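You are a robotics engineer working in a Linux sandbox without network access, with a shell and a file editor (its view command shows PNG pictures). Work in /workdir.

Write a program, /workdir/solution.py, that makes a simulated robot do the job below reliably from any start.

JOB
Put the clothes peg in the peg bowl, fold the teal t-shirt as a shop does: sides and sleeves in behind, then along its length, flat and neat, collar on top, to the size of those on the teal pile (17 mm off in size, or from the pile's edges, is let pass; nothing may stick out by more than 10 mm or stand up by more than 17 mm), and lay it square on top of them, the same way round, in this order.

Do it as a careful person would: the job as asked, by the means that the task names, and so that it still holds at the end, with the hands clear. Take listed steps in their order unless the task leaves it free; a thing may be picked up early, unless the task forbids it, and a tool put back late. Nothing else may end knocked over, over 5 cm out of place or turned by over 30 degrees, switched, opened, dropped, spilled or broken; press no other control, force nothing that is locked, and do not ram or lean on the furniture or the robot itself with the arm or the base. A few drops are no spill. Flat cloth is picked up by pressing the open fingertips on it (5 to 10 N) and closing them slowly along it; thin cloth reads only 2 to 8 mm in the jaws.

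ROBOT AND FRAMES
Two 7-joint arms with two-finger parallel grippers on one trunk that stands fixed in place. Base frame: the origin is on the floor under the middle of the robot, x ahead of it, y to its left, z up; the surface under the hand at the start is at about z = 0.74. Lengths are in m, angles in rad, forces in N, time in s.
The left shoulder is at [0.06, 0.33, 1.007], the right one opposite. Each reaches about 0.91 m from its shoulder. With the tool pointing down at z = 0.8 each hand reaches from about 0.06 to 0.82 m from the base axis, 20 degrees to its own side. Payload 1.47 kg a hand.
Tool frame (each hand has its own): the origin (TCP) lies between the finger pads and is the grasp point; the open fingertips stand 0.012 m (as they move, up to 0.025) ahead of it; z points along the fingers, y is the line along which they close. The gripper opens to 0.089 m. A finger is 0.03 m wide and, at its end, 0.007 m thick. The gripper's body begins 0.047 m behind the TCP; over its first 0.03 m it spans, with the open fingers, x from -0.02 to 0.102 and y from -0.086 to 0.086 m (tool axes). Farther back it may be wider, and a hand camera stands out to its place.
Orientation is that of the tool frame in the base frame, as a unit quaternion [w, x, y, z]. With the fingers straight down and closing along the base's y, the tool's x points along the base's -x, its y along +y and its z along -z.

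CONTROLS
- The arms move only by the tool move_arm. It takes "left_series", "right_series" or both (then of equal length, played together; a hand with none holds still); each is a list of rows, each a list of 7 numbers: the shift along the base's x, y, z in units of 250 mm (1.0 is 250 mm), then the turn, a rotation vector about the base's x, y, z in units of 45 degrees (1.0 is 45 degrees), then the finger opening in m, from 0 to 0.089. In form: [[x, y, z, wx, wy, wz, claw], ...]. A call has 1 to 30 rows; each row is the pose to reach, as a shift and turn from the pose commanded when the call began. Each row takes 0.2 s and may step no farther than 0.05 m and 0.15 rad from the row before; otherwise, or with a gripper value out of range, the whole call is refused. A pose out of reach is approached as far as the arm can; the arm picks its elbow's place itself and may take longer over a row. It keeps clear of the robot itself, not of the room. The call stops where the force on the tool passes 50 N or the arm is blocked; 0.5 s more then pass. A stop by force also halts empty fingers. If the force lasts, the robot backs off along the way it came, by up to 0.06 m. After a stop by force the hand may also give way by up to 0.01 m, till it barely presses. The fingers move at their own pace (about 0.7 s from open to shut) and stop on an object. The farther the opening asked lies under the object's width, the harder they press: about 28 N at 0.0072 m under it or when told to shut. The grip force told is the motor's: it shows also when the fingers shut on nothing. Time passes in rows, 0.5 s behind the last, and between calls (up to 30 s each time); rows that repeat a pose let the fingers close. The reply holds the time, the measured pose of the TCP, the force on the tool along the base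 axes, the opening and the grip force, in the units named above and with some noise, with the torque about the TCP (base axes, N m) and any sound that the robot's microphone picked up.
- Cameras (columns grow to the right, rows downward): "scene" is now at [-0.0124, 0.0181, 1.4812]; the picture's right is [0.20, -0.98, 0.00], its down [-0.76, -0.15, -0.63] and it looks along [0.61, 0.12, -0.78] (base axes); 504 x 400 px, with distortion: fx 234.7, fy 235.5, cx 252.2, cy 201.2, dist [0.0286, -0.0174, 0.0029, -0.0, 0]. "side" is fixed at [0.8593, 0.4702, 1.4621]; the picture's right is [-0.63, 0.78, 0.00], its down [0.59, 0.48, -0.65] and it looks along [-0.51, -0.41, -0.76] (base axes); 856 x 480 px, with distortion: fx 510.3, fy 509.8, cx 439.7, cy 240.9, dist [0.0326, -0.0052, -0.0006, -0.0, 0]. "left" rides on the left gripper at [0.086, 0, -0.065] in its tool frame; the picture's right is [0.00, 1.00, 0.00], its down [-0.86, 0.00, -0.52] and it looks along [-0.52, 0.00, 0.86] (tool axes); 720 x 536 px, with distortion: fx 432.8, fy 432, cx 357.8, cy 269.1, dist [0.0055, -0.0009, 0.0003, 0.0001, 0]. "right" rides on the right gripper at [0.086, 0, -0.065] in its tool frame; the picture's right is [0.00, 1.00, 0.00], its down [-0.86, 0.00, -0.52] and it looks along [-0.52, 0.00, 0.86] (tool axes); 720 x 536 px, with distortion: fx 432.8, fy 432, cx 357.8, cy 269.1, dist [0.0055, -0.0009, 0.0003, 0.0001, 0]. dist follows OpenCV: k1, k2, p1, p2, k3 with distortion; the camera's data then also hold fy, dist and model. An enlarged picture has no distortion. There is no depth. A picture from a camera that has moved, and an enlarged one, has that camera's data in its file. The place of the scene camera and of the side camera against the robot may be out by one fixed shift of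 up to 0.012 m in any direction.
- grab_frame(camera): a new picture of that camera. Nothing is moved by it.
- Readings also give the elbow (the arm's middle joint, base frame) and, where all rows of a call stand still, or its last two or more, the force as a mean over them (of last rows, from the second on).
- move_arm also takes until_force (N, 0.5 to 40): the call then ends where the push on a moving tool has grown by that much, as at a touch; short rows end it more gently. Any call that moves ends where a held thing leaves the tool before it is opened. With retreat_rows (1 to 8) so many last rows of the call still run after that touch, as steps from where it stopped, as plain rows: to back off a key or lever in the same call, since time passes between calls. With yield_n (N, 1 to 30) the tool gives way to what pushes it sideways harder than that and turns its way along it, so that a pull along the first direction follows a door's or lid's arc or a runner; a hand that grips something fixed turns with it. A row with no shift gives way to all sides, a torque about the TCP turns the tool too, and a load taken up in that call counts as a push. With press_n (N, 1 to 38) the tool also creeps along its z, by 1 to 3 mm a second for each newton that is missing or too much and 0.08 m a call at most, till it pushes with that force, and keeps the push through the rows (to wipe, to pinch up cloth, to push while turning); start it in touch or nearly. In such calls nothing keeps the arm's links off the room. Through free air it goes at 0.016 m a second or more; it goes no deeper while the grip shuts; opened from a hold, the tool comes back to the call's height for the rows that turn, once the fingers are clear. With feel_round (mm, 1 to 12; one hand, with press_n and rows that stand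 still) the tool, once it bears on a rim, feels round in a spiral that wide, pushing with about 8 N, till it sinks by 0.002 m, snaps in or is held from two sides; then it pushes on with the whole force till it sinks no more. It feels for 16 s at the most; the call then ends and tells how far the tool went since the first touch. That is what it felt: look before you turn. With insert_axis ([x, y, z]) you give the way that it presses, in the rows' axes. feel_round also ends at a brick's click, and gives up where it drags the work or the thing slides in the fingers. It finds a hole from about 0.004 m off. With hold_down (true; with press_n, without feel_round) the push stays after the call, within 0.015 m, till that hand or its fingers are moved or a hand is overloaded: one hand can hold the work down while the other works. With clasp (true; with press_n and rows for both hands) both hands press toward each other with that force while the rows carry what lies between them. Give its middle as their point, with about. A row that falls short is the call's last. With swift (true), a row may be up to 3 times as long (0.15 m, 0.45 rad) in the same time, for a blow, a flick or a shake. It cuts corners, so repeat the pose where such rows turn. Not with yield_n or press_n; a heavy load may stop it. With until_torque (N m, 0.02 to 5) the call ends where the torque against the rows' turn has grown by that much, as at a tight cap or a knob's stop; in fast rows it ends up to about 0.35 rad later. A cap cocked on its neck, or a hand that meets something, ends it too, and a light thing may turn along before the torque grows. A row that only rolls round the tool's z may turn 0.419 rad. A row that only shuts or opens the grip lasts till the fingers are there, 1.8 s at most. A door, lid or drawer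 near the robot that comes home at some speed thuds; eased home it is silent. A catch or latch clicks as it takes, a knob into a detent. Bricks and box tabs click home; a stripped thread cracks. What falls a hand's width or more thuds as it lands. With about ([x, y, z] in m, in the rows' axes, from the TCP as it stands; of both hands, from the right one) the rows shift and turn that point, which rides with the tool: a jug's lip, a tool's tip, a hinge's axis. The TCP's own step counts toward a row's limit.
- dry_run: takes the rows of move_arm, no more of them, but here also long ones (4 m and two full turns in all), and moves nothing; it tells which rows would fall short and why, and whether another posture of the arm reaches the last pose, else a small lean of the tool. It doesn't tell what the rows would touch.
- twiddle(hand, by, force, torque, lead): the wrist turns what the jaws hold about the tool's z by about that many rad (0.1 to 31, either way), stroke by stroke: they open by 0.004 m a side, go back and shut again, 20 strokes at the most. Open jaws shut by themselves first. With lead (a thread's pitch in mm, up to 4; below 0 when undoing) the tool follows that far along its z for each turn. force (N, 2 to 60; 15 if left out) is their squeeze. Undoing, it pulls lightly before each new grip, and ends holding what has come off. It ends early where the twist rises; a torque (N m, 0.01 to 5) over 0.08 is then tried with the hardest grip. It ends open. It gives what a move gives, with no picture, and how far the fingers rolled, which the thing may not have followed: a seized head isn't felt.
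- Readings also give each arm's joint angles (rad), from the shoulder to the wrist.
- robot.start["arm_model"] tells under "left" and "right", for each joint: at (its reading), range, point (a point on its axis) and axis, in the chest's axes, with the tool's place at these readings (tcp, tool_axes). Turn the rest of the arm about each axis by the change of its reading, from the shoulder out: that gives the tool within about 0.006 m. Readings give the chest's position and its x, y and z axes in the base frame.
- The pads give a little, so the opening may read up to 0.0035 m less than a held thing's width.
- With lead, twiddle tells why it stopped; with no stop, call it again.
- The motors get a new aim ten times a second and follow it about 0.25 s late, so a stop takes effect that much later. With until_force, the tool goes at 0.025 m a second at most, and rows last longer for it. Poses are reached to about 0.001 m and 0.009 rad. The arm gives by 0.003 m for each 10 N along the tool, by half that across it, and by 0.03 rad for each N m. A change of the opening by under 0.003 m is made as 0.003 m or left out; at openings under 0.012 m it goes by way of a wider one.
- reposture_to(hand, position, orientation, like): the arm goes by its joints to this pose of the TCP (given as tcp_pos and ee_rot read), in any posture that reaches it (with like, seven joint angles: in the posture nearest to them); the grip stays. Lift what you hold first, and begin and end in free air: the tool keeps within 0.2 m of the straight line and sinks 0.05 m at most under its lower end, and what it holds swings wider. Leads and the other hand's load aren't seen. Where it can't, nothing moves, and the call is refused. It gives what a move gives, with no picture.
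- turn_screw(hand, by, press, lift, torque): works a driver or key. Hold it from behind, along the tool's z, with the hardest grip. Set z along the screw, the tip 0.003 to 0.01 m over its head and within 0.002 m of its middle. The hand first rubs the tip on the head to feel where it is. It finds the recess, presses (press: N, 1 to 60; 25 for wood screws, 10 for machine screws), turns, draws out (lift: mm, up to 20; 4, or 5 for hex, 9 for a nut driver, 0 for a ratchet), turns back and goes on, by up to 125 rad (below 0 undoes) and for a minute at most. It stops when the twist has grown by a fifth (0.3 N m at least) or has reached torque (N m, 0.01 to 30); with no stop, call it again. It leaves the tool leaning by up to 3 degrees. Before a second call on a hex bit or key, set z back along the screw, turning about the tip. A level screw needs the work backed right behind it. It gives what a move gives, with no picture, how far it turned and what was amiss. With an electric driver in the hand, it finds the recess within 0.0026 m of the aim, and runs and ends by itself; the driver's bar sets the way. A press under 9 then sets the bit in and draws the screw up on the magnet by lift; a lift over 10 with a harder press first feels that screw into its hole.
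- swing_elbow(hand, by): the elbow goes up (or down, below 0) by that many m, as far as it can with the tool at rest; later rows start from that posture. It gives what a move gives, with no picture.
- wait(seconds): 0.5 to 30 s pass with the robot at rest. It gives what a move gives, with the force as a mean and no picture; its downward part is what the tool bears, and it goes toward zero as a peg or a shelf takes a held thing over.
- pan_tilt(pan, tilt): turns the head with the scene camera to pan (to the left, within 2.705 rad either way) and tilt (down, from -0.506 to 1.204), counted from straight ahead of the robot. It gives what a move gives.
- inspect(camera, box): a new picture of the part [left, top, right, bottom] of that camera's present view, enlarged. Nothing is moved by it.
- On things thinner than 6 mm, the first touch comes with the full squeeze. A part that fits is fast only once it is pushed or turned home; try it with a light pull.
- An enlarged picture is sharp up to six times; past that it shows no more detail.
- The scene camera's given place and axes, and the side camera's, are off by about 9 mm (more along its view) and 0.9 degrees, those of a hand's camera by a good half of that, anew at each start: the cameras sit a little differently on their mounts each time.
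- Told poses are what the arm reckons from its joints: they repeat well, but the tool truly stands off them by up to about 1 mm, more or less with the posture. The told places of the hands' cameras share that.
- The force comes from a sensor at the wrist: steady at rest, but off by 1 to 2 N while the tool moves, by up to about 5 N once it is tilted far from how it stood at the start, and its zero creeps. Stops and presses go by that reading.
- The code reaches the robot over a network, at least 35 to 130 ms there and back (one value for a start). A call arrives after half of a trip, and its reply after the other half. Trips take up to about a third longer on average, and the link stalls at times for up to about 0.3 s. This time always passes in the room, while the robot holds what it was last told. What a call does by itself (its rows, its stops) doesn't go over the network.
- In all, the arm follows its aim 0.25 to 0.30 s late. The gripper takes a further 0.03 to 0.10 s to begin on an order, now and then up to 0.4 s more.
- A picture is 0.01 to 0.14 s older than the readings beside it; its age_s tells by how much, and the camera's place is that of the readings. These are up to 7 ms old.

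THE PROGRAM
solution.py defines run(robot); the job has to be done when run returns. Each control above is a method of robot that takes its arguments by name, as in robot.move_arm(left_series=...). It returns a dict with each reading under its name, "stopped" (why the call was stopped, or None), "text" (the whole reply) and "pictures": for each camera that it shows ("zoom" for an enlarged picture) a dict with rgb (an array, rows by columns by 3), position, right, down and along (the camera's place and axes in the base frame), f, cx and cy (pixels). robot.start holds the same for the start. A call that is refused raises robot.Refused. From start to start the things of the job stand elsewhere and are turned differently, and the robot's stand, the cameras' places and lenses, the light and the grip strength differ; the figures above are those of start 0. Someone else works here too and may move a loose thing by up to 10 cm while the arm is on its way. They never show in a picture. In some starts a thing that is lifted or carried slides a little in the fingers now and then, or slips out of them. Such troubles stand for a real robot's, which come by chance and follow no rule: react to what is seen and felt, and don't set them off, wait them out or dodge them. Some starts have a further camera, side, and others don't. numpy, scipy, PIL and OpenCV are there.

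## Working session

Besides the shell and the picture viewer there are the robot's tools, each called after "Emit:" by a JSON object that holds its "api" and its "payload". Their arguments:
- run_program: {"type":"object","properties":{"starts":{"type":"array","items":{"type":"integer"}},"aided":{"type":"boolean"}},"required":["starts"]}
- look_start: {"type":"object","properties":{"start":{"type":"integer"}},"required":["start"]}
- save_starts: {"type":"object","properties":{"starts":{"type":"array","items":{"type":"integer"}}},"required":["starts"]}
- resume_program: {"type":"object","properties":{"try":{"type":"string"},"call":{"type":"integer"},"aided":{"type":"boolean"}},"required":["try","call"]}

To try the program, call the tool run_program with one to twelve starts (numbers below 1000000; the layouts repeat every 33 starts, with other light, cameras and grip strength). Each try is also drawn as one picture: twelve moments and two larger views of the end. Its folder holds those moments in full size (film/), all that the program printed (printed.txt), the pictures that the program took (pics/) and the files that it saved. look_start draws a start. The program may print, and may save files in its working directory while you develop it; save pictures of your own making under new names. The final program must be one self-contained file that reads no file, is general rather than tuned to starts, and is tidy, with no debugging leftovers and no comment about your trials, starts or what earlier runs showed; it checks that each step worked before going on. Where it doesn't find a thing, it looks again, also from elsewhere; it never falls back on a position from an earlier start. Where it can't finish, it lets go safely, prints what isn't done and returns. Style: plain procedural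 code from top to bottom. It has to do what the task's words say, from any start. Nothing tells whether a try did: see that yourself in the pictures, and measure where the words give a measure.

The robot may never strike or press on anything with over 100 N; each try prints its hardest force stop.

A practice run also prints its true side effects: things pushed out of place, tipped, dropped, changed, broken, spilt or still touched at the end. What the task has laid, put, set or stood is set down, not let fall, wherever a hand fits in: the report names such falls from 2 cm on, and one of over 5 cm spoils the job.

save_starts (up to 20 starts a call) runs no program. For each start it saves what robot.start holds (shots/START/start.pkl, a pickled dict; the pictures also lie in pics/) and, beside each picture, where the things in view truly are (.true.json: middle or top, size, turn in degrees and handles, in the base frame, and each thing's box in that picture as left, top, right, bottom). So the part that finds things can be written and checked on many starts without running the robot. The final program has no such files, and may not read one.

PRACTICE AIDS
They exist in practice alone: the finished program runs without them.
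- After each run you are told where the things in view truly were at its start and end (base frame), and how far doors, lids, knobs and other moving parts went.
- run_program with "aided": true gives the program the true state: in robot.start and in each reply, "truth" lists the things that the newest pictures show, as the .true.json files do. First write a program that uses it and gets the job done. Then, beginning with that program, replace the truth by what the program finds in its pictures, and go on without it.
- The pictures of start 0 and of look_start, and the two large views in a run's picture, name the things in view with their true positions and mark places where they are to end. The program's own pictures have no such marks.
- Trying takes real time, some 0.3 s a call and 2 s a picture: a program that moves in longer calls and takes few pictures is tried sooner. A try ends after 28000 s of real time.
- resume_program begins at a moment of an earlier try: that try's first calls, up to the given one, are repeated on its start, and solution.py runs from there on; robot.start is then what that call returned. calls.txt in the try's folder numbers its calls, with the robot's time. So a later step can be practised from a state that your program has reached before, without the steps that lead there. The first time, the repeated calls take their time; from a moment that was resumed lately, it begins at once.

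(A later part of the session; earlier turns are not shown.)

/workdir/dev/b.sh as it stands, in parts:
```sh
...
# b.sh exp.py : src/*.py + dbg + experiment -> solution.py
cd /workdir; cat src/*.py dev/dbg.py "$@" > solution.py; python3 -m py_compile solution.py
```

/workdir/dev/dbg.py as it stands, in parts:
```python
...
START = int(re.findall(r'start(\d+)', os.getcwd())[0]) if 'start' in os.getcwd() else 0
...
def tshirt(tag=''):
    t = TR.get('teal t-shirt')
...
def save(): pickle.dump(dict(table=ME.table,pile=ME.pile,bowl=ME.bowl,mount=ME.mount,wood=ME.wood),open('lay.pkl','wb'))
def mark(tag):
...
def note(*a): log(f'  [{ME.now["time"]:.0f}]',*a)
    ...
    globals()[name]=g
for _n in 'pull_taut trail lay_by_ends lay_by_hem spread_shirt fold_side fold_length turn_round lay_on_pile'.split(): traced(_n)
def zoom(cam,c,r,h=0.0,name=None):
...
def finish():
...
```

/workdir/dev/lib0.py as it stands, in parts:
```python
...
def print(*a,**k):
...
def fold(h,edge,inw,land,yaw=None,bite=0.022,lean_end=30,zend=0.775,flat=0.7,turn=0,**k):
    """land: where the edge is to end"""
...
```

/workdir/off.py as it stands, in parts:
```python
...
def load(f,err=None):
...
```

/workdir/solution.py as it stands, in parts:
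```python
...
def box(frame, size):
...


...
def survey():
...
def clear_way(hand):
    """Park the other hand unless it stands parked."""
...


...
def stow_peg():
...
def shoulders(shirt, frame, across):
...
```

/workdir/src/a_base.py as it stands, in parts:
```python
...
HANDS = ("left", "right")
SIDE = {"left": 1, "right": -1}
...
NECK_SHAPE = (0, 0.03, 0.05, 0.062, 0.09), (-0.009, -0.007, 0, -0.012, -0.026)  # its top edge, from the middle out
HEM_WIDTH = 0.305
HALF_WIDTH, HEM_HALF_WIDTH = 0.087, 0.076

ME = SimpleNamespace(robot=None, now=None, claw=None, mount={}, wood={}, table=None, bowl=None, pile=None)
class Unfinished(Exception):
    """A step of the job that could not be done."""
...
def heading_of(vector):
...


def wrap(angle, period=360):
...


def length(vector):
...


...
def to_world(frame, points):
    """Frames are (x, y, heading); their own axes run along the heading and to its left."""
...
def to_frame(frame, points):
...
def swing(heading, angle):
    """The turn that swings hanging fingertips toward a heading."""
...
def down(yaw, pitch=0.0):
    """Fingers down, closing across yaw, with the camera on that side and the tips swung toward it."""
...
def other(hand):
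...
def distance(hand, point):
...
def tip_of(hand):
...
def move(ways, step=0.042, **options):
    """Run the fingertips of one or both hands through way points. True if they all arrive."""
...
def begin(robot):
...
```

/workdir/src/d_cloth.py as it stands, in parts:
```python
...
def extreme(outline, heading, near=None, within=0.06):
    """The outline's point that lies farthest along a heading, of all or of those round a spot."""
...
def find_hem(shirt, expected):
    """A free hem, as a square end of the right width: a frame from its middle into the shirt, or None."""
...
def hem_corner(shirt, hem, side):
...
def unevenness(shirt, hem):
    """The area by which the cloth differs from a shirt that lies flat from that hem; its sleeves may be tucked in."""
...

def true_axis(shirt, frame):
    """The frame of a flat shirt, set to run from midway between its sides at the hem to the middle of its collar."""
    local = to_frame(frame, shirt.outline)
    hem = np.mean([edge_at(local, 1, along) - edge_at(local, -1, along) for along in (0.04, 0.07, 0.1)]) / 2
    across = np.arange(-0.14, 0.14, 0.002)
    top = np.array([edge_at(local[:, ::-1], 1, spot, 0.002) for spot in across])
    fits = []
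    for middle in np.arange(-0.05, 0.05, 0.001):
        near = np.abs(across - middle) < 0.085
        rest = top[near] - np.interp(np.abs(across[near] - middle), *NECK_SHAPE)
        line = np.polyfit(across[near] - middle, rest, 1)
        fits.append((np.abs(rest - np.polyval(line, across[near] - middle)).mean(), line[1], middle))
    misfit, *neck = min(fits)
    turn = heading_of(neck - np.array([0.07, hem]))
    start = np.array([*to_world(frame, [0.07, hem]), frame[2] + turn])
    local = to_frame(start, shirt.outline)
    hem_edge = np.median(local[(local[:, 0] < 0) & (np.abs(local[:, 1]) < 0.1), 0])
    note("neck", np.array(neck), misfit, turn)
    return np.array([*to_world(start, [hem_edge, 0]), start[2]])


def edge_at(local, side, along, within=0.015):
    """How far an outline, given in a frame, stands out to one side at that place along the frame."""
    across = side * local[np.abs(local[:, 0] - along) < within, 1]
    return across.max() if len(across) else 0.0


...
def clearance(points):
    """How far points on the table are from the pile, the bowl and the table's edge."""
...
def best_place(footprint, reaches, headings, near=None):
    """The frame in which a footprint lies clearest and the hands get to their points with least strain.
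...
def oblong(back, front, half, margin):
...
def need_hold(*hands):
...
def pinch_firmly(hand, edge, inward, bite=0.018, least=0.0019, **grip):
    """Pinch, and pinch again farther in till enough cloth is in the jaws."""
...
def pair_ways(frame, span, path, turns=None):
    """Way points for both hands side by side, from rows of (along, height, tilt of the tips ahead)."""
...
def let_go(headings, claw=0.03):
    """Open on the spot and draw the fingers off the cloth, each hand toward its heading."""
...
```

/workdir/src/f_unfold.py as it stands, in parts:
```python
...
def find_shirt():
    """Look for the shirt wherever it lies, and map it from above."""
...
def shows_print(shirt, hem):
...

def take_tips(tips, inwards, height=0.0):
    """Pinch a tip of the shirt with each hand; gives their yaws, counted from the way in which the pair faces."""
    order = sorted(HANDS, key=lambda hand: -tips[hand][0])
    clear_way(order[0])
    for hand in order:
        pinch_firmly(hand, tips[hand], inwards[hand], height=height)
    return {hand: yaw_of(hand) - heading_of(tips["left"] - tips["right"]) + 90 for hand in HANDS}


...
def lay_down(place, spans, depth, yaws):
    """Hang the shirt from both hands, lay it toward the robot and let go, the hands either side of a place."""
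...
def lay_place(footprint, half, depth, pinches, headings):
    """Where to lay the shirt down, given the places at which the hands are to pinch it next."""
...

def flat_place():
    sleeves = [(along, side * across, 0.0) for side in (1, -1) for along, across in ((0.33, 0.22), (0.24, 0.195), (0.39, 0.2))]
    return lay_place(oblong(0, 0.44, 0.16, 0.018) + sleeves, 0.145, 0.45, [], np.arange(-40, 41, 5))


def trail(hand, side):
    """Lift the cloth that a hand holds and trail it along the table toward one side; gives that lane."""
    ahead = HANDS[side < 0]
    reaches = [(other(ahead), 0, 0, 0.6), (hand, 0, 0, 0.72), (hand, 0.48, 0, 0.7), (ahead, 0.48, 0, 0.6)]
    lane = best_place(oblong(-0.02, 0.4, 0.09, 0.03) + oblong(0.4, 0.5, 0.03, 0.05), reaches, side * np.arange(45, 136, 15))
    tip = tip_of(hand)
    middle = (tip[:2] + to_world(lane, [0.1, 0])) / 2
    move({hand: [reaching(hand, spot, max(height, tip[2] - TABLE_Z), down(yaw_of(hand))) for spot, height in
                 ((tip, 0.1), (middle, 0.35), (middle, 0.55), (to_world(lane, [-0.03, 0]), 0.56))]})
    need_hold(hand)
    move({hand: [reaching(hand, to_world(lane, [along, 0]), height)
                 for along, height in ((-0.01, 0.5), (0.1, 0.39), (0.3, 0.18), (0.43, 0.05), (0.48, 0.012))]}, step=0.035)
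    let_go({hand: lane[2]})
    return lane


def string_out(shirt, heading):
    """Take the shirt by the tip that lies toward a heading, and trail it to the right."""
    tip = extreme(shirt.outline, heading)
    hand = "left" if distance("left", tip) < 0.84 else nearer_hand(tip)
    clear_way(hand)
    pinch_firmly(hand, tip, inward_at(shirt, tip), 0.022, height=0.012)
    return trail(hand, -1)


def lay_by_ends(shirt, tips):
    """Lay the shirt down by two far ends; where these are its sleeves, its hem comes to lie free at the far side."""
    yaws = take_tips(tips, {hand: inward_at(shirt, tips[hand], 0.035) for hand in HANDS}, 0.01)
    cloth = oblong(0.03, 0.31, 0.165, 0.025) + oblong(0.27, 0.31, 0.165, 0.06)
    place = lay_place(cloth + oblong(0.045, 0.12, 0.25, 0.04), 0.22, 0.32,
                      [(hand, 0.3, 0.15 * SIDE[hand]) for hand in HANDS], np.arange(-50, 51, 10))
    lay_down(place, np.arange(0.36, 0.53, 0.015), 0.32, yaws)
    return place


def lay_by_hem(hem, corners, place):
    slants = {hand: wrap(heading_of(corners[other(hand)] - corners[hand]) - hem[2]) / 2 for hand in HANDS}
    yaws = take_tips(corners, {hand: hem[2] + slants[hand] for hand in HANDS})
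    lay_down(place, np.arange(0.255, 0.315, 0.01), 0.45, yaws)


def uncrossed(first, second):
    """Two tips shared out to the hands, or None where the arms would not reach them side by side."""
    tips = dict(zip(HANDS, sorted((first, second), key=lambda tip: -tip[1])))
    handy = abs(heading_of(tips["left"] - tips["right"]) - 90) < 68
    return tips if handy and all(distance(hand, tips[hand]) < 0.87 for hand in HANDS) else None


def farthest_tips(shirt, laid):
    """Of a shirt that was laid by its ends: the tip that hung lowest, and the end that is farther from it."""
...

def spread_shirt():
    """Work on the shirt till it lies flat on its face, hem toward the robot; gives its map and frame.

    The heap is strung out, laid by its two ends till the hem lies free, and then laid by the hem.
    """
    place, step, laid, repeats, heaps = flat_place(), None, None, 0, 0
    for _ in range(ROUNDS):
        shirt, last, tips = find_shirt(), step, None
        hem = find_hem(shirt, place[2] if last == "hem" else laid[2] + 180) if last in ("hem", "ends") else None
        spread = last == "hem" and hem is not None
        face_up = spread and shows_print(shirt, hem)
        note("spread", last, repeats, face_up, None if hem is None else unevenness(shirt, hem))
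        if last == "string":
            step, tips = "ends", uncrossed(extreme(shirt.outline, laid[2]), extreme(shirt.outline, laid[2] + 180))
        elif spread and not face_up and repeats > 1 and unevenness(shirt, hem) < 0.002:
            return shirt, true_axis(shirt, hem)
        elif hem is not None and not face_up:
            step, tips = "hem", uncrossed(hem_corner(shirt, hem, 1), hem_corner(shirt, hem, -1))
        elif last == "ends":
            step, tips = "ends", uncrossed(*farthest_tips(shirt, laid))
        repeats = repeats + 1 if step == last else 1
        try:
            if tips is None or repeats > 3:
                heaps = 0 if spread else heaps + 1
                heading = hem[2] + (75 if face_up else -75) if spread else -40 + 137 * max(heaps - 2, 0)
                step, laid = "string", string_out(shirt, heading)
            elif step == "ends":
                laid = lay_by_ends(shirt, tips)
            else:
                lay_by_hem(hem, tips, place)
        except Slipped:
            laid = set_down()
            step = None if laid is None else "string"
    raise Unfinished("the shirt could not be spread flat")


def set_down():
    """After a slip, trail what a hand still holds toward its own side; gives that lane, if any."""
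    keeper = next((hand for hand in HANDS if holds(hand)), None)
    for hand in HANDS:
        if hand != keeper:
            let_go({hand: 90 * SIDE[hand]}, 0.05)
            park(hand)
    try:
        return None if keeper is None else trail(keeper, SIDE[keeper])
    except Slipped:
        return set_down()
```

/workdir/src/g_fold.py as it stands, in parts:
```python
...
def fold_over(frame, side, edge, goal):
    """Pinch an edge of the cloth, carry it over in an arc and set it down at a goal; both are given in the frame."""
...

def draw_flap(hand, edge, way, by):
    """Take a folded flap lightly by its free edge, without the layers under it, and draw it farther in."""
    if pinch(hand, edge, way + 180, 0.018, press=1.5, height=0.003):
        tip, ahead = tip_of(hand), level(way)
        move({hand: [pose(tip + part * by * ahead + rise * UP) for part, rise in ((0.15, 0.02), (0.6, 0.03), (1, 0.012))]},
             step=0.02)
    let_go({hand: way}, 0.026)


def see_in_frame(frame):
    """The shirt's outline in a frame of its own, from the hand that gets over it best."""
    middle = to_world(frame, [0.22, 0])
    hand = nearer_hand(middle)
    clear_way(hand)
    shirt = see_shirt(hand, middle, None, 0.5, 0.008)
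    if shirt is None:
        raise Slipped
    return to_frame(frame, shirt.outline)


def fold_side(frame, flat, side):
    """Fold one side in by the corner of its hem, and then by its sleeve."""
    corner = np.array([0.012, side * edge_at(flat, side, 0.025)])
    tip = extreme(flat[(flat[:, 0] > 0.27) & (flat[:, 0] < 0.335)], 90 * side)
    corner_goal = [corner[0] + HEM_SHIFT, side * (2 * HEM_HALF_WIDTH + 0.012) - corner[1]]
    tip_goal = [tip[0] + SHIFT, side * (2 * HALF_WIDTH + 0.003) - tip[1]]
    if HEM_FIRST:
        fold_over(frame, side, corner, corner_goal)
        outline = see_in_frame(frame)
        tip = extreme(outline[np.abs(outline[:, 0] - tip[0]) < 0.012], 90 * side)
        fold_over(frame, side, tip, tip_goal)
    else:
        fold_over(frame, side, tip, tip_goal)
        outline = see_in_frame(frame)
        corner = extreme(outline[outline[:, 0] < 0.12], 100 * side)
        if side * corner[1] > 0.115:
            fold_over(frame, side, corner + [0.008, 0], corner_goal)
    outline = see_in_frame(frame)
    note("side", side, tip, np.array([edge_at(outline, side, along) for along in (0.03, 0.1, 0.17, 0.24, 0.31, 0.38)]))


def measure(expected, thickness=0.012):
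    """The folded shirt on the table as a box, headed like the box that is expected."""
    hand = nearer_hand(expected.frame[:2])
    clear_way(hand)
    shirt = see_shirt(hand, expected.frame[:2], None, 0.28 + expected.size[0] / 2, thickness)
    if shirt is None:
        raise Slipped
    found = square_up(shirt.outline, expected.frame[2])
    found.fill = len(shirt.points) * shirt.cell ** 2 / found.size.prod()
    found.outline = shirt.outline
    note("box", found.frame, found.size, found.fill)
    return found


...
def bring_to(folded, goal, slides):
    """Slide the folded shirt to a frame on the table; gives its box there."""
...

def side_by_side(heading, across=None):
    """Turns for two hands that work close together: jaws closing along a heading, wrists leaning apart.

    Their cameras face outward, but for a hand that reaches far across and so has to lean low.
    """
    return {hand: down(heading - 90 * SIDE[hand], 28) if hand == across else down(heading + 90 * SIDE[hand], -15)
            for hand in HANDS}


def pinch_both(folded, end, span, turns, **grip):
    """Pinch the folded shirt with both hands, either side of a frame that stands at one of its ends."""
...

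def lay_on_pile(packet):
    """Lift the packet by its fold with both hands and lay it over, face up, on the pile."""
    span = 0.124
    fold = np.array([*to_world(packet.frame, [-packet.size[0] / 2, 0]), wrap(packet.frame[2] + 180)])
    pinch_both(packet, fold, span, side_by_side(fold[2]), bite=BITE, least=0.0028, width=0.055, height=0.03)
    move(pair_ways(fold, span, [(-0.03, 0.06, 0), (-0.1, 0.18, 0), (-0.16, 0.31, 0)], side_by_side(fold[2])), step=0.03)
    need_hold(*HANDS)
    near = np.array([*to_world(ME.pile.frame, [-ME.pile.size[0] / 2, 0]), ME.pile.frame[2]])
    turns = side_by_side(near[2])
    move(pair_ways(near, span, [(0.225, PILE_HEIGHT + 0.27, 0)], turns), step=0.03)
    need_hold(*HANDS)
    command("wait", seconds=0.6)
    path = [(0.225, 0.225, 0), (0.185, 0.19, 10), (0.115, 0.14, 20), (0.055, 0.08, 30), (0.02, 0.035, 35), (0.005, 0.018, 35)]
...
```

```bash
cd /workdir
cp -r src src_X && python3 - <<'E'
import re
p='src/d_cloth.py'; s=open(p).read()
a=s.index('def true_axis('); b=s.index('def edge_at(')
s=s[:a]+'''def find_neck(shirt, hem):
    """The frame at the middle of the collar's edge, headed out of the shirt."""
    local = to_frame(hem, shirt.outline)
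    across = np.arange(-0.16, 0.16, 0.002)
    top = np.array([edge_at(local[:, ::-1], 1, spot, 0.002) for spot in across])
    fits = []
    for middle in np.arange(-0.07, 0.07, 0.001):
        near = np.abs(across - middle) < 0.085
        rest = top[near] - np.interp(np.abs(across[near] - middle), *NECK_SHAPE)
        line = np.polyfit(across[near] - middle, rest, 1)
        fits.append((np.abs(rest - np.polyval(line, across[near] - middle)).mean() + 0.01 * abs(middle), line[1], middle, line[0]))
    misfit, along, middle, slope = min(fits)
    note("neck", np.array([along, middle]), misfit, -np.degrees(slope))
    return np.array([*to_world(hem, [along, middle]), hem[2] - np.degrees(np.arctan(slope))])


def true_axis(shirt, frame):
    """The frame of a flat shirt, set to run from midway between its sides at the hem to the middle of its collar."""
    local = to_frame(frame, shirt.outline)
    low = to_world(frame, [0.07, np.mean([edge_at(local, 1, along) - edge_at(local, -1, along) for along in (0.04, 0.07, 0.1)]) / 2])
    start = np.array([*low, frame[2] + wrap(heading_of(find_neck(shirt, frame)[:2] - low) - frame[2])])
    local = to_frame(start, shirt.outline)
    hem_edge = np.median(local[(local[:, 0] < 0) & (np.abs(local[:, 1]) < 0.1), 0])
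    return np.array([*to_world(start, [hem_edge, 0]), start[2]])


'''+s[b:]
open(p,'w').write(s)

p='src/f_unfold.py'; s=open(p).read()
s=s.replace('''def take_tips(tips, inwards, height=0.0):''','''def take_tips(tips, inwards, **grip):''').replace("inwards[hand], height=height)","inwards[hand], **grip)").replace("for hand in HANDS}, 0.01)","for hand in HANDS}, height=0.01)")
a=s.index('def flat_place('); b=s.index('def trail(')
s=s[:a]+s[b:]
s=s.replace('''and trail it to the right."""''','''and trail it to the left."""''').replace("return trail(hand, -1)","return trail(hand, 1)")
a=s.index('def lay_by_hem('); b=s.index('def uncrossed(')
s=s[:a]+'''def lay_by_hem(hem, corners):
    """Lay the shirt down by the corners of its hem, so that its shoulders come to lie at the far side."""
    slants = {hand: wrap(heading_of(corners[other(hand)] - corners[hand]) - hem[2]) / 2 for hand in HANDS}
    yaws = take_tips(corners, {hand: hem[2] + slants[hand] for hand in HANDS})
    place = lay_place(oblong(0, 0.44, 0.16, 0.018) + oblong(0.26, 0.42, 0.17, 0.03), 0.145, 0.45,
                      [(hand, 0.36, 0.12 * SIDE[hand]) for hand in HANDS], np.arange(-40, 41, 5))
    lay_down(place, np.arange(0.255, 0.315, 0.01), 0.45, yaws)
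    return place


def shoulder_tips(shirt, hem):
    neck = find_neck(shirt, hem)
    neck[2] = hem[2] + wrap(neck[2] - hem[2]) / 2
    local = to_frame(neck, shirt.outline) + [0.2, 0]
    return [to_world(neck, [edge_at(local[:, ::-1], 1, across, 0.003) - 0.2, across]) for across in (GRIP, -GRIP)]


def lay_by_shoulders(hem, tips):
    """Lay the shirt down by its shoulders, so that its sleeves fall open and its collar lies toward the robot."""
    slants = {hand: wrap(heading_of(tips[other(hand)] - tips[hand]) - hem[2] - 180) / 4 for hand in HANDS}
    yaws = take_tips(tips, {hand: hem[2] + 180 + slants[hand] for hand in HANDS})
    depth = 0.46 - 0.37 * GRIP
    place = lay_place(oblong(-0.04, depth, 0.16, 0.018) + oblong(0.04, 0.16, 0.24, 0.01), GRIP, depth,
                      [(hand, depth - 0.06, 0.07 * SIDE[hand]) for hand in HANDS], np.arange(-40, 41, 5))
    lay_down(place, 2 * GRIP + np.arange(-0.04, 0.025, 0.01), depth, yaws)
    return place


'''+s[b:]
a=s.index('def spread_shirt('); b=s.index('def set_down(')
s=s[:a]+'''def spread_shirt():
    """Work on the shirt till it lies flat on its face, collar toward the robot; gives its map and frame.

    The heap is strung out, laid by its two ends till the hem lies free, laid by the hem and then by the shoulders.
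    """
    step, laid, repeats, heaps = None, None, 0, 0
    for _ in range(ROUNDS):
        shirt, last, tips = find_shirt(), step, None
        hem = find_hem(shirt, laid[2] + 180 * (last != "hem")) if last in ("ends", "hem", "shoulders") else None
        wrong_face = hem is not None and shows_print(shirt, hem) != (last == "hem")
        note("spread", last, repeats, wrong_face, None if hem is None else unevenness(shirt, hem))
        if last == "string":
            step, tips = "ends", uncrossed(extreme(shirt.outline, laid[2]), extreme(shirt.outline, laid[2] + 180))
        elif last == "ends" and hem is None:
            step, tips = "ends", uncrossed(*farthest_tips(shirt, laid))
        elif last == "ends":
            step, tips = "hem", uncrossed(hem_corner(shirt, hem, 1), hem_corner(shirt, hem, -1))
        elif hem is not None and last == "shoulders" and repeats > 1:
            return shirt, true_axis(shirt, hem)
        elif hem is not None:
            step, tips = "shoulders", uncrossed(*shoulder_tips(shirt, hem))
        repeats = repeats + 1 if step == last else 1
        try:
            if tips is None or repeats > 3:
                heaps = 0 if hem is not None else heaps + 1
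                heading = -40 + 137 * max(heaps - 2, 0)
                step, laid = "string", string_out(shirt, heading)
            elif step == "ends":
                laid = lay_by_ends(shirt, tips)
            else:
                laid = (lay_by_hem if step == "hem" else lay_by_shoulders)(hem, tips)
        except Slipped:
            laid = set_down()
            step = None if laid is None else "string"
    raise Unfinished("the shirt could not be spread flat")


'''+s[b:]
open(p,'w').write(s)

p='src/g_fold.py'; s=open(p).read()
a=s.index('def draw_flap('); b=s.index('def see_in_frame(')
s=s[:a]+s[b:]
a=s.index('def fold_side('); b=s.index('def measure(')
s=s[:a]+'''def fold_side(frame, flat, side):
    """Fold one side in by the corner of its hem, and then by its sleeve; gives the outline that is left."""
    corner = np.array([0.012, side * edge_at(flat, side, 0.025)])
    tip = extreme(flat[(flat[:, 0] > 0.25) & (flat[:, 0] < 0.335)], 90 * side + 15 * side)
    corner_goal = [corner[0] + HEM_SHIFT, side * (2 * HEM_HALF_WIDTH + 0.012) - corner[1]]
    tip_goal = [tip[0] + SHIFT, side * (2 * HALF_WIDTH + 0.003) - tip[1]]
    if HEM_FIRST:
        fold_over(frame, side, corner, corner_goal)
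        outline, neck = see_in_frame(frame), [0.43, 0.05 * side]
        sleeve = outline[(outline[:, 0] > 0.15) & (side * outline[:, 1] > 0.1)]
        moved = sleeve[np.argmin(np.abs(length(sleeve - neck) - length(tip - neck)) + 0.15 * length(sleeve - tip))]
        fold_over(frame, side, moved, tip_goal)
    else:
        fold_over(frame, side, tip, tip_goal)
        outline = see_in_frame(frame)
        note("half", side, np.array([edge_at(outline, side, along) for along in (0.03, 0.1, 0.17, 0.24, 0.31, 0.38)]))
        corner = extreme(outline[outline[:, 0] < 0.12], 110 * side)
        if side * corner[1] > 0.097:
            fold_over(frame, side, corner + [0.008, 0], [0.012, side * (2 * HEM_HALF_WIDTH + 0.005) - corner[1]])
    outline = see_in_frame(frame)
    note("side", side, tip, np.array([edge_at(outline, side, along) for along in (0.03, 0.1, 0.17, 0.24, 0.31, 0.38)]))
    return outline


'''+s[b:]
a=s.index('def side_by_side('); b=s.index('def lay_on_pile(')
s=s[:a]+'''def side_by_side(heading):
    """Turns for two hands that work close together: jaws closing along a heading, wrists leaning apart."""
    return {hand: down(heading + 90 * SIDE[hand], -15) for hand in HANDS}


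def far_end(folded):
    """The frame at the end of a folded shirt that lies away from its collar, headed away from it."""
    return np.array([*to_world(folded.frame, [-folded.size[0] / 2, 0]), wrap(folded.frame[2] + 180)])


def end_points(folded, span):
    """For each hand, a point on the edge of that end."""
    end = far_end(folded)
    local = to_frame(end, folded.outline)[:, ::-1] + [0, 0.1]
    return {hand: to_world(end, [edge_at(local, 1, SIDE[hand] * span / 2, 0.006) - 0.1, SIDE[hand] * span / 2]) for hand in HANDS}


def fold_length(strip):
    """Carry the hem over to the collar with both hands; gives the packet's box, headed toward the collar."""
    half = strip.size[0] / 2
    reaches = [(hand, -half, -SIDE[hand] * 0.06, 0.76) for hand in HANDS]
    strip = bring_to(strip, best_place(oblong(-half, half, 0.1, 0.012), reaches, [strip.frame[2]], strip.frame), 1)
    hem = far_end(strip)
    corners = {hand: extreme(strip.outline, hem[2] + 35 * SIDE[hand]) for hand in HANDS}
    yaws = take_tips(corners, {hand: hem[2] + 180 + 35 * SIDE[hand] for hand in HANDS},
                     bite=0.028, least=0.0028, width=0.05, height=0.012, press=7)
    held = {hand: to_frame(hem, tip_of(hand)) for hand in HANDS}
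    note("held", held["left"], held["right"], yaws)
    turns = {hand: swing(hem[2] - 90 * SIDE[hand], 15) * down(hem[2] + yaws[hand]) for hand in HANDS}
    start, end = 0.02, strip.size[0] - SHORT
    arc = [(-start - (end - start) * (part + (1 - np.cos(np.pi * part)) / 2) / 2,
            0.275 * end * np.sin(np.pi * part) + 0.035 * part, 25 * part) for part in np.arange(1, 9) / 8]
    move(pair_ways(hem, held["left"][1] - held["right"][1], arc, turns), step=0.03)
    need_hold(*HANDS)
    let_go({hand: hem[2] + 180 - 30 * SIDE[hand] for hand in HANDS}, 0.035)
    return measure(box([*to_world(hem, [-0.75 * strip.size[0], 0]), strip.frame[2]], [0.22, 0.18]), 0.018)


def fold_shirt(shirt, frame):
    outline = to_frame(frame, shirt.outline)
    for side in (1, -1):
        outline = fold_side(frame, outline, side)
    return fold_length(measure(box([*to_world(frame, [0.22, 0]), frame[2]], [0.44, 0.18])))


# ---------------------------------------------------------------- onto the pile

def within_reach(packet):
    """Slide the packet to where both hands reach its fold."""
    reaches = [(hand, -0.1, -SIDE[hand] * 0.06, 0.66) for hand in HANDS]
    return bring_to(packet, best_place(oblong(-0.13, 0.12, 0.12, 0.015), reaches, packet.frame[2] + np.array([0]), packet.frame), 2)


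'''+s[b:]
s=s.replace('''    fold = np.array([*to_world(packet.frame, [-packet.size[0] / 2, 0]), wrap(packet.frame[2] + 180)])
    pinch_both(packet, fold, span, side_by_side(fold[2]), bite=BITE, least=0.0028, width=0.055, height=0.03)
''','''    fold, edges = far_end(packet), end_points(packet, span)
    clear_way("right")
    for hand in HANDS[::-1]:
        pinch_firmly(hand, edges[hand], packet.frame[2], BITE, 0.0028, width=0.055, height=0.03, press=7, turn=side_by_side(fold[2])[hand])
''')
open(p,'w').write(s)
p='src/a_base.py'; s=open(p).read()
s=s.replace("HALF_WIDTH, HEM_HALF_WIDTH = 0.087, 0.076","HALF_WIDTH, HEM_HALF_WIDTH = 0.091, 0.083"); open(p,'w').write(s)
p='dev/dbg.py'; s=open(p).read()
s=s.replace("fold_length turn_round","lay_by_shoulders fold_length within_reach"); open(p,'w').write(s)
E
cat > dev/y2.py <<'E'
V=START//33
ROUNDS=9; GRIP=(0.085,0.11,0.135)[V%3]; HEM_FIRST=START%2==0; ARC=0.35; HEM_SHIFT=0.008; SHIFT=0.012; SHORT=0.01; BITE=0.03
@guarded
def run(robot):
    begin(robot); survey(); stow_peg(); save(); mark('peg')
    shirt,frame=spread_shirt(); tshirt()
    packet=within_reach(fold_shirt(shirt,frame)); tshirt()
    lay_on_pile(packet); finish()
E
dev/b.sh dev/y2.py && python3 -m pyflakes solution.py 2>/dev/null | head; python3 - <<'E'
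import pickle,numpy as np
from off import *
L=pickle.load(open('lays.pkl','rb'))
for s in range(33):
    l=L[s]; ME.table=l['table']; ME.pile=box(l['pile'],[0.22,0.18]); ME.bowl=l['bowl']
    p1=lay_place(oblong(0, 0.44, 0.16, 0.018) + oblong(0.26, 0.42, 0.17, 0.03), 0.145, 0.45,[(hand, 0.36, 0.12 * SIDE[hand]) for hand in HANDS], np.arange(-40, 41, 5))
    depth=0.42
    p2=lay_place(oblong(-0.04, depth, 0.16, 0.018) + oblong(0.04, 0.16, 0.24, 0.01), 0.11, depth,[(hand, depth - 0.06, 0.07 * SIDE[hand]) for hand in HANDS], np.arange(-40, 41, 5))
    print(s,l['pile'].round(2),l['bowl'].round(2),p1.round(2),distance('right',to_world(p1,[0.4,-0.12])).round(2),p2.round(2),distance('right',to_world(p2,[0.42,-0.07])).round(2), clearance(to_world(p2,np.array(oblong(-0.04, depth, 0.16, 0.018) + oblong(0.04, 0.16, 0.24, 0.01))[:,:2])).min().round(3))
E
```

```text
0 [ 0.71 -0.1  20.  ] [ 0.48 -0.07] [  0.48   0.4  -40.  ] 0.75 [  0.51   0.39 -40.  ] 0.83 -0.006
1 [  0.68  -0.53 -21.75] [ 0.45 -0.59] [0.36 0.   0.  ] 0.73 [0.39 0.   0.  ] 0.79 0.013
2 [ 0.57  0.28 12.  ] [0.36 0.2 ] [ 0.34 -0.03  5.  ] 0.72 [ 0.33  0.   10.  ] 0.77 -0.024
3 [ 0.56  0.04 16.  ] [ 0.35 -0.11] [  0.33   0.52 -30.  ] 0.78 [  0.35   0.44 -25.  ] 0.83 -0.006
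4 [ 0.63 -0.04  7.  ] [ 0.4  -0.18] [  0.4    0.46 -35.  ] 0.76 [  0.44   0.45 -40.  ] 0.8 -0.006
5 [ 0.74 -0.06 -9.55] [ 0.43 -0.04] [  0.45   0.44 -35.  ] 0.79 [  0.48   0.43 -40.  ] 0.82 -0.013
6 [ 0.73 -0.24  3.02] [ 0.49 -0.29] [0.41 0.05 0.  ] 0.79 [0.44 0.02 0.  ] 0.85 -0.001
7 [  0.7    0.05 -26.  ] [ 0.38 -0.06] [  0.39   0.53 -40.  ] 0.76 [  0.37  -0.12 -15.  ] 0.7 -0.023
8 [  0.8    0.08 -21.72] [ 0.43 -0.08] [ 0.43 -0.32 20.  ] 0.79 [ 0.45 -0.29 20.  ] 0.82 -0.034
9 [ 0.67  0.07 13.  ] [ 0.38 -0.04] [ 0.34 -0.29 10.  ] 0.69 [ 0.34 -0.24  5.  ] 0.71 -0.024
10 [ 0.66 -0.1  18.  ] [ 0.41 -0.16] [  0.46   0.42 -40.  ] 0.75 [  0.48   0.39 -40.  ] 0.8 -0.009
11 [  0.63  -0.08 -18.  ] [ 0.28 -0.19] [  0.31   0.32 -15.  ] 0.74 [  0.3    0.29 -15.  ] 0.77 0.013
12 [0.76 0.12 4.  ] [ 0.49 -0.06] [ 0.4  -0.19  0.  ] 0.74 [ 0.43 -0.14  0.  ] 0.8 -0.032
13 [ 0.59 -0.24 10.86] [ 0.34 -0.18] [  0.33   0.19 -15.  ] 0.69 [  0.41   0.3  -40.  ] 0.7 0.019
14 [ 5.300e-01 -1.000e-02 -2.758e+01] [ 0.29 -0.11] [  0.38   0.46 -35.  ] 0.74 [  0.36   0.44 -35.  ] 0.77 0.012
15 [ 0.76 -0.32 18.  ] [ 0.42 -0.37] [ 0.37 -0.01  0.  ] 0.74 [0.4 0.  0. ] 0.8 0.004
16 [7.9e-01 1.0e-02 1.5e+01] [0.46 0.04] [  0.44   0.44 -40.  ] 0.74 [  0.46   0.42 -40.  ] 0.8 -0.017
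17 [  0.62  -0.02 -13.07] [ 0.34 -0.08] [  0.37   0.48 -35.  ] 0.75 [  0.39   0.44 -35.  ] 0.79 -0.005
18 [6.8e-01 1.0e-02 1.6e+01] [0.38 0.01] [  0.4    0.49 -35.  ] 0.78 [  0.43   0.48 -40.  ] 0.81 -0.012
19 [ 6.000e-01 -2.000e-02  2.448e+01] [0.33 0.04] [  0.36   0.49 -35.  ] 0.74 [  0.37   0.39 -25.  ] 0.82 -0.003
20 [  0.78  -0.09 -15.55] [ 0.5  -0.03] [  0.46   0.42 -40.  ] 0.75 [  0.48   0.38 -40.  ] 0.8 -0.015
21 [ 0.63  0.02 10.7 ] [ 0.34 -0.04] [  0.35   0.51 -35.  ] 0.75 [  0.37   0.48 -35.  ] 0.8 -0.007
22 [  0.56   0.14 -32.  ] [0.26 0.03] [ 0.31 -0.18  0.  ] 0.65 [ 0.39 -0.17 15.  ] 0.78 -0.026
23 [  0.57   0.4  -14.  ] [0.3  0.24] [0.37 0.1  0.  ] 0.77 [0.31 0.12 0.  ] 0.77 -0.026
24 [ 0.67 -0.14  4.27] [ 0.41 -0.13] [  0.35   0.26 -15.  ] 0.74 [  0.44   0.36 -40.  ] 0.75 0.013
25 [  0.7   -0.36 -27.  ] [ 0.39 -0.43] [0.32 0.   0.  ] 0.69 [0.35 0.   0.  ] 0.76 0.018
26 [  0.62  -0.11 -24.  ] [ 0.35 -0.08] [  0.33   0.32 -20.  ] 0.73 [  0.39   0.4  -40.  ] 0.73 0.011
27 [  0.67  -0.21 -18.21] [ 0.44 -0.15] [ 0.37  0.14 -5.  ] 0.77 [  0.48   0.31 -40.  ] 0.77 0.002
28 [  0.65  -0.14 -21.  ] [ 0.38 -0.15] [  0.36   0.28 -20.  ] 0.73 [  0.43   0.37 -40.  ] 0.75 0.008
29 [ 0.62 -0.21 34.  ] [ 0.34 -0.2 ] [  0.32   0.24 -15.  ] 0.71 [  0.41   0.33 -40.  ] 0.71 0.019
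30 [  0.73  -0.11 -11.  ] [ 0.45 -0.26] [  0.37   0.25 -10.  ] 0.79 [  0.47   0.39 -40.  ] 0.79 0.003
31 [  0.71  -0.04 -27.96] [ 0.4  -0.21] [  0.39   0.46 -40.  ] 0.71 [  0.41   0.44 -40.  ] 0.77 -0.004
32 [ 0.61 -0.06 31.  ] [ 0.3  -0.07] [  0.37   0.48 -40.  ] 0.71 [  0.36   0.44 -40.  ] 0.73 0.016
```

Emit:
{"api": "run_program", "payload": {"starts": [1,14,24,13,44,59,61,62,91,98,93,96], "aided": true}}

```text
start 1: the program ran to its end; ended at 522 s after 285 calls; force stops 2, the hardest at 57 N; side effects: none; picture: runs/053_start1/film.png
truly, at the start (base frame, m): clothes peg middle [0.424, -0.166, 0.746], turned -18.0 degrees; peg bowl middle [0.454, -0.592, 0.763], turned -89.0 degrees; teal t-shirt middle [0.648, -0.133, 0.766], its own corners (two of the hem, then the upper outer ends) [[0.666, -0.137, 0.741], [0.626, -0.084, 0.741], [0.6, -0.051, 0.745], [0.722, -0.198, 0.741]], the middle of its top edge [0.634, -0.019, 0.741], 24% lying open
truly, at the end (base frame, m): clothes peg middle [0.455, -0.595, 0.752], turned -34.0 degrees; peg bowl middle [0.454, -0.592, 0.763], turned -89.0 degrees; teal t-shirt middle [0.5, 0.18, 0.753], its own corners (two of the hem, then the upper outer ends) [[0.53, -0.042, 0.744], [0.473, -0.011, 0.742], [0.549, 0.248, 0.743], [0.575, 0.237, 0.741]], the middle of its top edge [0.499, 0.397, 0.75], 44% lying open

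start 14: the program ran to its end; ended at 549 s after 307 calls; force stops 0; side effects: none; picture: runs/053_start14/film.png
truly, at the start (base frame, m): clothes peg middle [0.286, 0.172, 0.746], turned -144.0 degrees; peg bowl middle [0.286, -0.113, 0.763], turned -126.0 degrees; teal t-shirt middle [0.473, 0.4, 0.766], its own corners (two of the hem, then the upper outer ends) [[0.491, 0.398, 0.741], [0.445, 0.446, 0.741], [0.416, 0.476, 0.745], [0.554, 0.344, 0.741]], the middle of its top edge [0.446, 0.512, 0.741], 24% lying open; folded teal t-shirt middle [0.534, -0.013, 0.771], turned -118.0 degrees; folded teal t-shirt middle [0.543, -0.009, 0.75], turned -121.0 degrees
truly, at the end (base frame, m): clothes peg middle [0.287, -0.116, 0.752], turned -136.0 degrees; peg bowl middle [0.286, -0.113, 0.763], turned -126.0 degrees; teal t-shirt middle [0.497, 0.317, 0.75], its own corners (two of the hem, then the upper outer ends) [[0.524, 0.119, 0.742], [0.684, 0.234, 0.765], [0.557, 0.477, 0.747], [0.311, 0.274, 0.741]], the middle of its top edge [0.375, 0.485, 0.756], 74% lying open; folded teal t-shirt middle [0.534, -0.013, 0.771], turned -118.0 degrees

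start 24: the program ran to its end; ended at 546 s after 294 calls; force stops 0; side effects: none; picture: runs/053_start24/film.png
truly, at the start (base frame, m): clothes peg middle [0.383, 0.081, 0.746], turned 53.0 degrees; peg bowl middle [0.407, -0.129, 0.763], turned -93.0 degrees; teal t-shirt middle [0.622, 0.206, 0.766], its own corners (two of the hem, then the upper outer ends) [[0.637, 0.195, 0.741], [0.619, 0.259, 0.741], [0.606, 0.3, 0.745], [0.668, 0.118, 0.741]], the middle of its top edge [0.65, 0.317, 0.741], 24% lying open; folded teal t-shirt middle [0.667, -0.142, 0.771], turned -86.0 degrees
truly, at the end (base frame, m): clothes peg middle [0.405, -0.127, 0.752], turned 31.0 degrees; peg bowl middle [0.407, -0.129, 0.763], turned -93.0 degrees; teal t-shirt middle [0.447, 0.21, 0.749], its own corners (two of the hem, then the upper outer ends) [[0.479, 0.398, 0.745], [0.507, 0.388, 0.746], [0.497, 0.094, 0.75], [0.578, 0.166, 0.751]], the middle of its top edge [0.359, 0.061, 0.742], 56% lying open; folded teal t-shirt middle [0.667, -0.142, 0.771], turned -86.0 degrees

start 13: the program ran to its end; ended at 581 s after 331 calls; force stops 0; side effects: none; picture: runs/053_start13/film.png
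truly, at the start (base frame, m): clothes peg middle [0.406, 0.039, 0.746], turned -83.0 degrees; peg bowl middle [0.34, -0.184, 0.763], turned 71.0 degrees; teal t-shirt middle [0.569, 0.187, 0.766], its own corners (two of the hem, then the upper outer ends) [[0.584, 0.176, 0.741], [0.566, 0.24, 0.741], [0.554, 0.281, 0.745], [0.614, 0.099, 0.741]], the middle of its top edge [0.598, 0.298, 0.741], 23% lying open; folded teal t-shirt middle [0.595, -0.239, 0.771], turned -79.0 degrees; folded teal t-shirt middle [0.606, -0.226, 0.75], turned -82.0 degrees
truly, at the end (base frame, m): clothes peg middle [0.337, -0.181, 0.752], turned -61.0 degrees; peg bowl middle [0.34, -0.184, 0.763], turned 71.0 degrees; teal t-shirt middle [0.529, 0.164, 0.745], its own corners (two of the hem, then the upper outer ends) [[0.295, 0.034, 0.751], [0.41, 0.318, 0.763], [0.612, 0.344, 0.741], [0.616, -0.084, 0.748]], the middle of its top edge [0.727, 0.151, 0.743], 86% lying open

start 44: the program ran to its end; ended at 491 s after 271 calls; force stops 0; side effects: none; picture: runs/053_start44/film.png
truly, at the start (base frame, m): clothes peg middle [0.269, 0.038, 0.746], turned 121.0 degrees; peg bowl middle [0.28, -0.186, 0.763], turned 32.0 degrees; teal t-shirt middle [0.513, 0.265, 0.766], its own corners (two of the hem, then the upper outer ends) [[0.53, 0.256, 0.741], [0.504, 0.318, 0.741], [0.487, 0.357, 0.745], [0.569, 0.184, 0.741]], the middle of its top edge [0.528, 0.379, 0.741], 24% lying open; folded teal t-shirt middle [0.626, -0.078, 0.771], turned -108.0 degrees; folded teal t-shirt middle [0.635, -0.076, 0.75], turned -111.0 degrees
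truly, at the end (base frame, m): clothes peg middle [0.281, -0.183, 0.752], turned 113.0 degrees; peg bowl middle [0.28, -0.186, 0.763], turned 32.0 degrees; teal t-shirt middle [0.48, 0.263, 0.746], its own corners (two of the hem, then the upper outer ends) [[0.31, 0.165, 0.748], [0.368, 0.461, 0.752], [0.625, 0.446, 0.741], [0.536, 0.019, 0.754]], the middle of its top edge [0.664, 0.205, 0.742], 83% lying open

start 59: the program ran to its end; ended at 491 s after 275 calls; force stops 0; side effects: none; picture: runs/053_start59/film.png
truly, at the start (base frame, m): clothes peg middle [0.348, 0.078, 0.746], turned 95.0 degrees; peg bowl middle [0.351, -0.081, 0.763], turned 98.0 degrees; teal t-shirt middle [0.588, 0.237, 0.766], its own corners (two of the hem, then the upper outer ends) [[0.603, 0.226, 0.741], [0.588, 0.291, 0.741], [0.578, 0.332, 0.745], [0.628, 0.147, 0.741]], the middle of its top edge [0.623, 0.347, 0.741], 24% lying open; folded teal t-shirt middle [0.622, -0.114, 0.771], turned -114.0 degrees; folded teal t-shirt middle [0.631, -0.109, 0.75], turned -117.0 degrees
truly, at the end (base frame, m): clothes peg middle [0.351, -0.081, 0.752], turned 41.0 degrees; peg bowl middle [0.351, -0.081, 0.763], turned 98.0 degrees; teal t-shirt middle [0.583, -0.111, 0.798], its own corners (two of the hem, then the upper outer ends) [[0.686, -0.115, 0.789], [0.68, -0.203, 0.806], [0.524, -0.146, 0.792], [0.642, -0.06, 0.782]], the middle of its top edge [0.647, -0.226, 0.792], 26% lying open

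start 61: the program ran to its end; ended at 522 s after 283 calls; force stops 0; side effects: none; picture: runs/053_start61/film.png
truly, at the start (base frame, m): clothes peg middle [0.386, 0.109, 0.746], turned -20.0 degrees; peg bowl middle [0.382, -0.151, 0.763], turned 151.0 degrees; teal t-shirt middle [0.626, 0.157, 0.766], its own corners (two of the hem, then the upper outer ends) [[0.642, 0.147, 0.741], [0.62, 0.21, 0.741], [0.605, 0.25, 0.745], [0.676, 0.072, 0.741]], the middle of its top edge [0.648, 0.27, 0.741], 24% lying open; folded teal t-shirt middle [0.653, -0.139, 0.771], turned -111.0 degrees; folded teal t-shirt middle [0.662, -0.135, 0.75], turned -113.0 degrees
truly, at the end (base frame, m): clothes peg middle [0.383, -0.149, 0.752], turned 29.0 degrees; peg bowl middle [0.382, -0.151, 0.763], turned 151.0 degrees; teal t-shirt middle [0.548, 0.194, 0.747], its own corners (two of the hem, then the upper outer ends) [[0.348, 0.141, 0.764], [0.443, 0.405, 0.755], [0.737, 0.341, 0.746], [0.597, -0.014, 0.75]], the middle of its top edge [0.727, 0.114, 0.742], 80% lying open

start 62: the program ran to its end; ended at 473 s after 278 calls; force stops 0; side effects: smock is still touched; picture: runs/053_start62/film.png
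truly, at the start (base frame, m): clothes peg middle [0.382, -0.087, 0.746], turned -93.0 degrees; peg bowl middle [0.341, -0.202, 0.763], turned -89.0 degrees; teal t-shirt middle [0.484, 0.192, 0.766], its own corners (two of the hem, then the upper outer ends) [[0.501, 0.183, 0.741], [0.477, 0.245, 0.741], [0.461, 0.284, 0.745], [0.538, 0.109, 0.741]], the middle of its top edge [0.503, 0.306, 0.741], 24% lying open; folded teal t-shirt middle [0.62, -0.206, 0.771], turned -56.0 degrees; folded teal t-shirt middle [0.624, -0.201, 0.75], turned -59.0 degrees
truly, at the end (base frame, m): clothes peg middle [0.341, -0.204, 0.752], turned -62.0 degrees; peg bowl middle [0.341, -0.202, 0.763], turned -89.0 degrees; teal t-shirt middle [0.531, 0.241, 0.75], its own corners (two of the hem, then the upper outer ends) [[0.388, 0.338, 0.746], [0.577, 0.143, 0.76], [0.7, 0.095, 0.76], [0.423, 0.347, 0.75]], the middle of its top edge [0.598, 0.22, 0.764], 41% lying open; folded teal t-shirt middle [0.62, -0.206, 0.771], turned -56.0 degrees; folded teal t-shirt middle [0.624, -0.201, 0.75], turned -59.0 degrees

start 91: the program ran to its end; ended at 461 s after 265 calls; force stops 0; side effects: none; picture: runs/053_start91/film.png
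truly, at the start (base frame, m): clothes peg middle [0.476, -0.195, 0.746], turned -96.0 degrees; peg bowl middle [0.387, -0.428, 0.763], turned 103.0 degrees; teal t-shirt middle [0.549, 0.022, 0.766], its own corners (two of the hem, then the upper outer ends) [[0.564, 0.011, 0.741], [0.546, 0.075, 0.741], [0.534, 0.116, 0.745], [0.594, -0.066, 0.741]], the middle of its top edge [0.577, 0.133, 0.741], 24% lying open; folded teal t-shirt middle [0.695, -0.362, 0.771], turned -117.0 degrees
truly, at the end (base frame, m): clothes peg middle [0.379, -0.424, 0.752], turned 164.0 degrees; peg bowl middle [0.387, -0.428, 0.763], turned 103.0 degrees; teal t-shirt middle [0.424, 0.204, 0.751], its own corners (two of the hem, then the upper outer ends) [[0.284, 0.073, 0.69], [0.396, 0.132, 0.768], [0.497, 0.462, 0.755], [0.454, 0.008, 0.742]], the middle of its top edge [0.422, 0.231, 0.764], 41% lying open

start 98: the program ran to its end; ended at 118 s after 63 calls; force stops 0; side effects: none; picture: runs/053_start98/film.png
truly, at the start (base frame, m): clothes peg middle [0.296, 0.089, 0.746], turned -149.0 degrees; peg bowl middle [0.3, -0.074, 0.763], turned -7.0 degrees; teal t-shirt middle [0.522, 0.265, 0.766], its own corners (two of the hem, then the upper outer ends) [[0.539, 0.257, 0.741], [0.51, 0.317, 0.741], [0.49, 0.355, 0.745], [0.582, 0.187, 0.741]], the middle of its top edge [0.53, 0.38, 0.741], 24% lying open; folded teal t-shirt middle [0.609, -0.064, 0.771], turned -59.0 degrees; folded teal t-shirt middle [0.615, -0.059, 0.75], turned -62.0 degrees
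truly, at the end (base frame, m): clothes peg middle [0.296, 0.089, 0.746], turned -149.0 degrees; peg bowl middle [0.3, -0.074, 0.763], turned -7.0 degrees; teal t-shirt middle [0.522, 0.265, 0.766], its own corners (two of the hem, then the upper outer ends) [[0.539, 0.257, 0.741], [0.51, 0.317, 0.741], [0.49, 0.355, 0.745], [0.582, 0.187, 0.741]], the middle of its top edge [0.53, 0.38, 0.741], 24% lying open

start 93: the program ran to its end; ended at 500 s after 285 calls; force stops 0; side effects: none; picture: runs/053_start93/film.png
truly, at the start (base frame, m): clothes peg middle [0.488, 0.003, 0.746], turned 151.0 degrees; peg bowl middle [0.435, -0.151, 0.763], turned 24.0 degrees; teal t-shirt middle [0.663, 0.202, 0.766], its own corners (two of the hem, then the upper outer ends) [[0.681, 0.196, 0.741], [0.645, 0.253, 0.741], [0.622, 0.288, 0.745], [0.731, 0.13, 0.741]], the middle of its top edge [0.659, 0.317, 0.741], 24% lying open; folded teal t-shirt middle [0.672, -0.206, 0.771], turned -105.0 degrees; folded teal t-shirt middle [0.682, -0.206, 0.75], turned -108.0 degrees
truly, at the end (base frame, m): clothes peg middle [0.431, -0.153, 0.752], turned -155.0 degrees; peg bowl middle [0.435, -0.151, 0.763], turned 24.0 degrees; teal t-shirt middle [0.555, 0.103, 0.745], its own corners (two of the hem, then the upper outer ends) [[0.358, 0.247, 0.746], [0.382, -0.04, 0.758], [0.68, -0.107, 0.772], [0.681, 0.259, 0.758]], the middle of its top edge [0.742, 0.108, 0.742], 85% lying open; folded teal t-shirt middle [0.672, -0.206, 0.771], turned -105.0 degrees; folded teal t-shirt middle [0.682, -0.206, 0.75], turned -108.0 degrees

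start 96: the program ran to its end; ended at 412 s after 225 calls; force stops 0; side effects: none; picture: runs/053_start96/film.png
truly, at the start (base frame, m): clothes peg middle [0.483, 0.026, 0.746], turned 135.0 degrees; peg bowl middle [0.453, -0.255, 0.763], turned 93.0 degrees; teal t-shirt middle [0.577, 0.173, 0.766], its own corners (two of the hem, then the upper outer ends) [[0.59, 0.159, 0.741], [0.583, 0.226, 0.741], [0.578, 0.268, 0.745], [0.607, 0.079, 0.741]], the middle of its top edge [0.624, 0.278, 0.741], 24% lying open
truly, at the end (base frame, m): clothes peg middle [0.45, -0.256, 0.752], turned -169.0 degrees; peg bowl middle [0.453, -0.255, 0.763], turned 93.0 degrees; teal t-shirt middle [0.631, 0.266, 0.749], its own corners (two of the hem, then the upper outer ends) [[0.86, 0.296, 0.742], [0.791, 0.119, 0.764], [0.585, 0.28, 0.767], [0.564, 0.482, 0.744]], the middle of its top edge [0.464, 0.314, 0.753], 59% lying open; folded teal t-shirt middle [0.736, -0.112, 0.75], turned -104.0 degrees; folded teal t-shirt middle [0.727, -0.11, 0.771], turned -101.0 degrees
```

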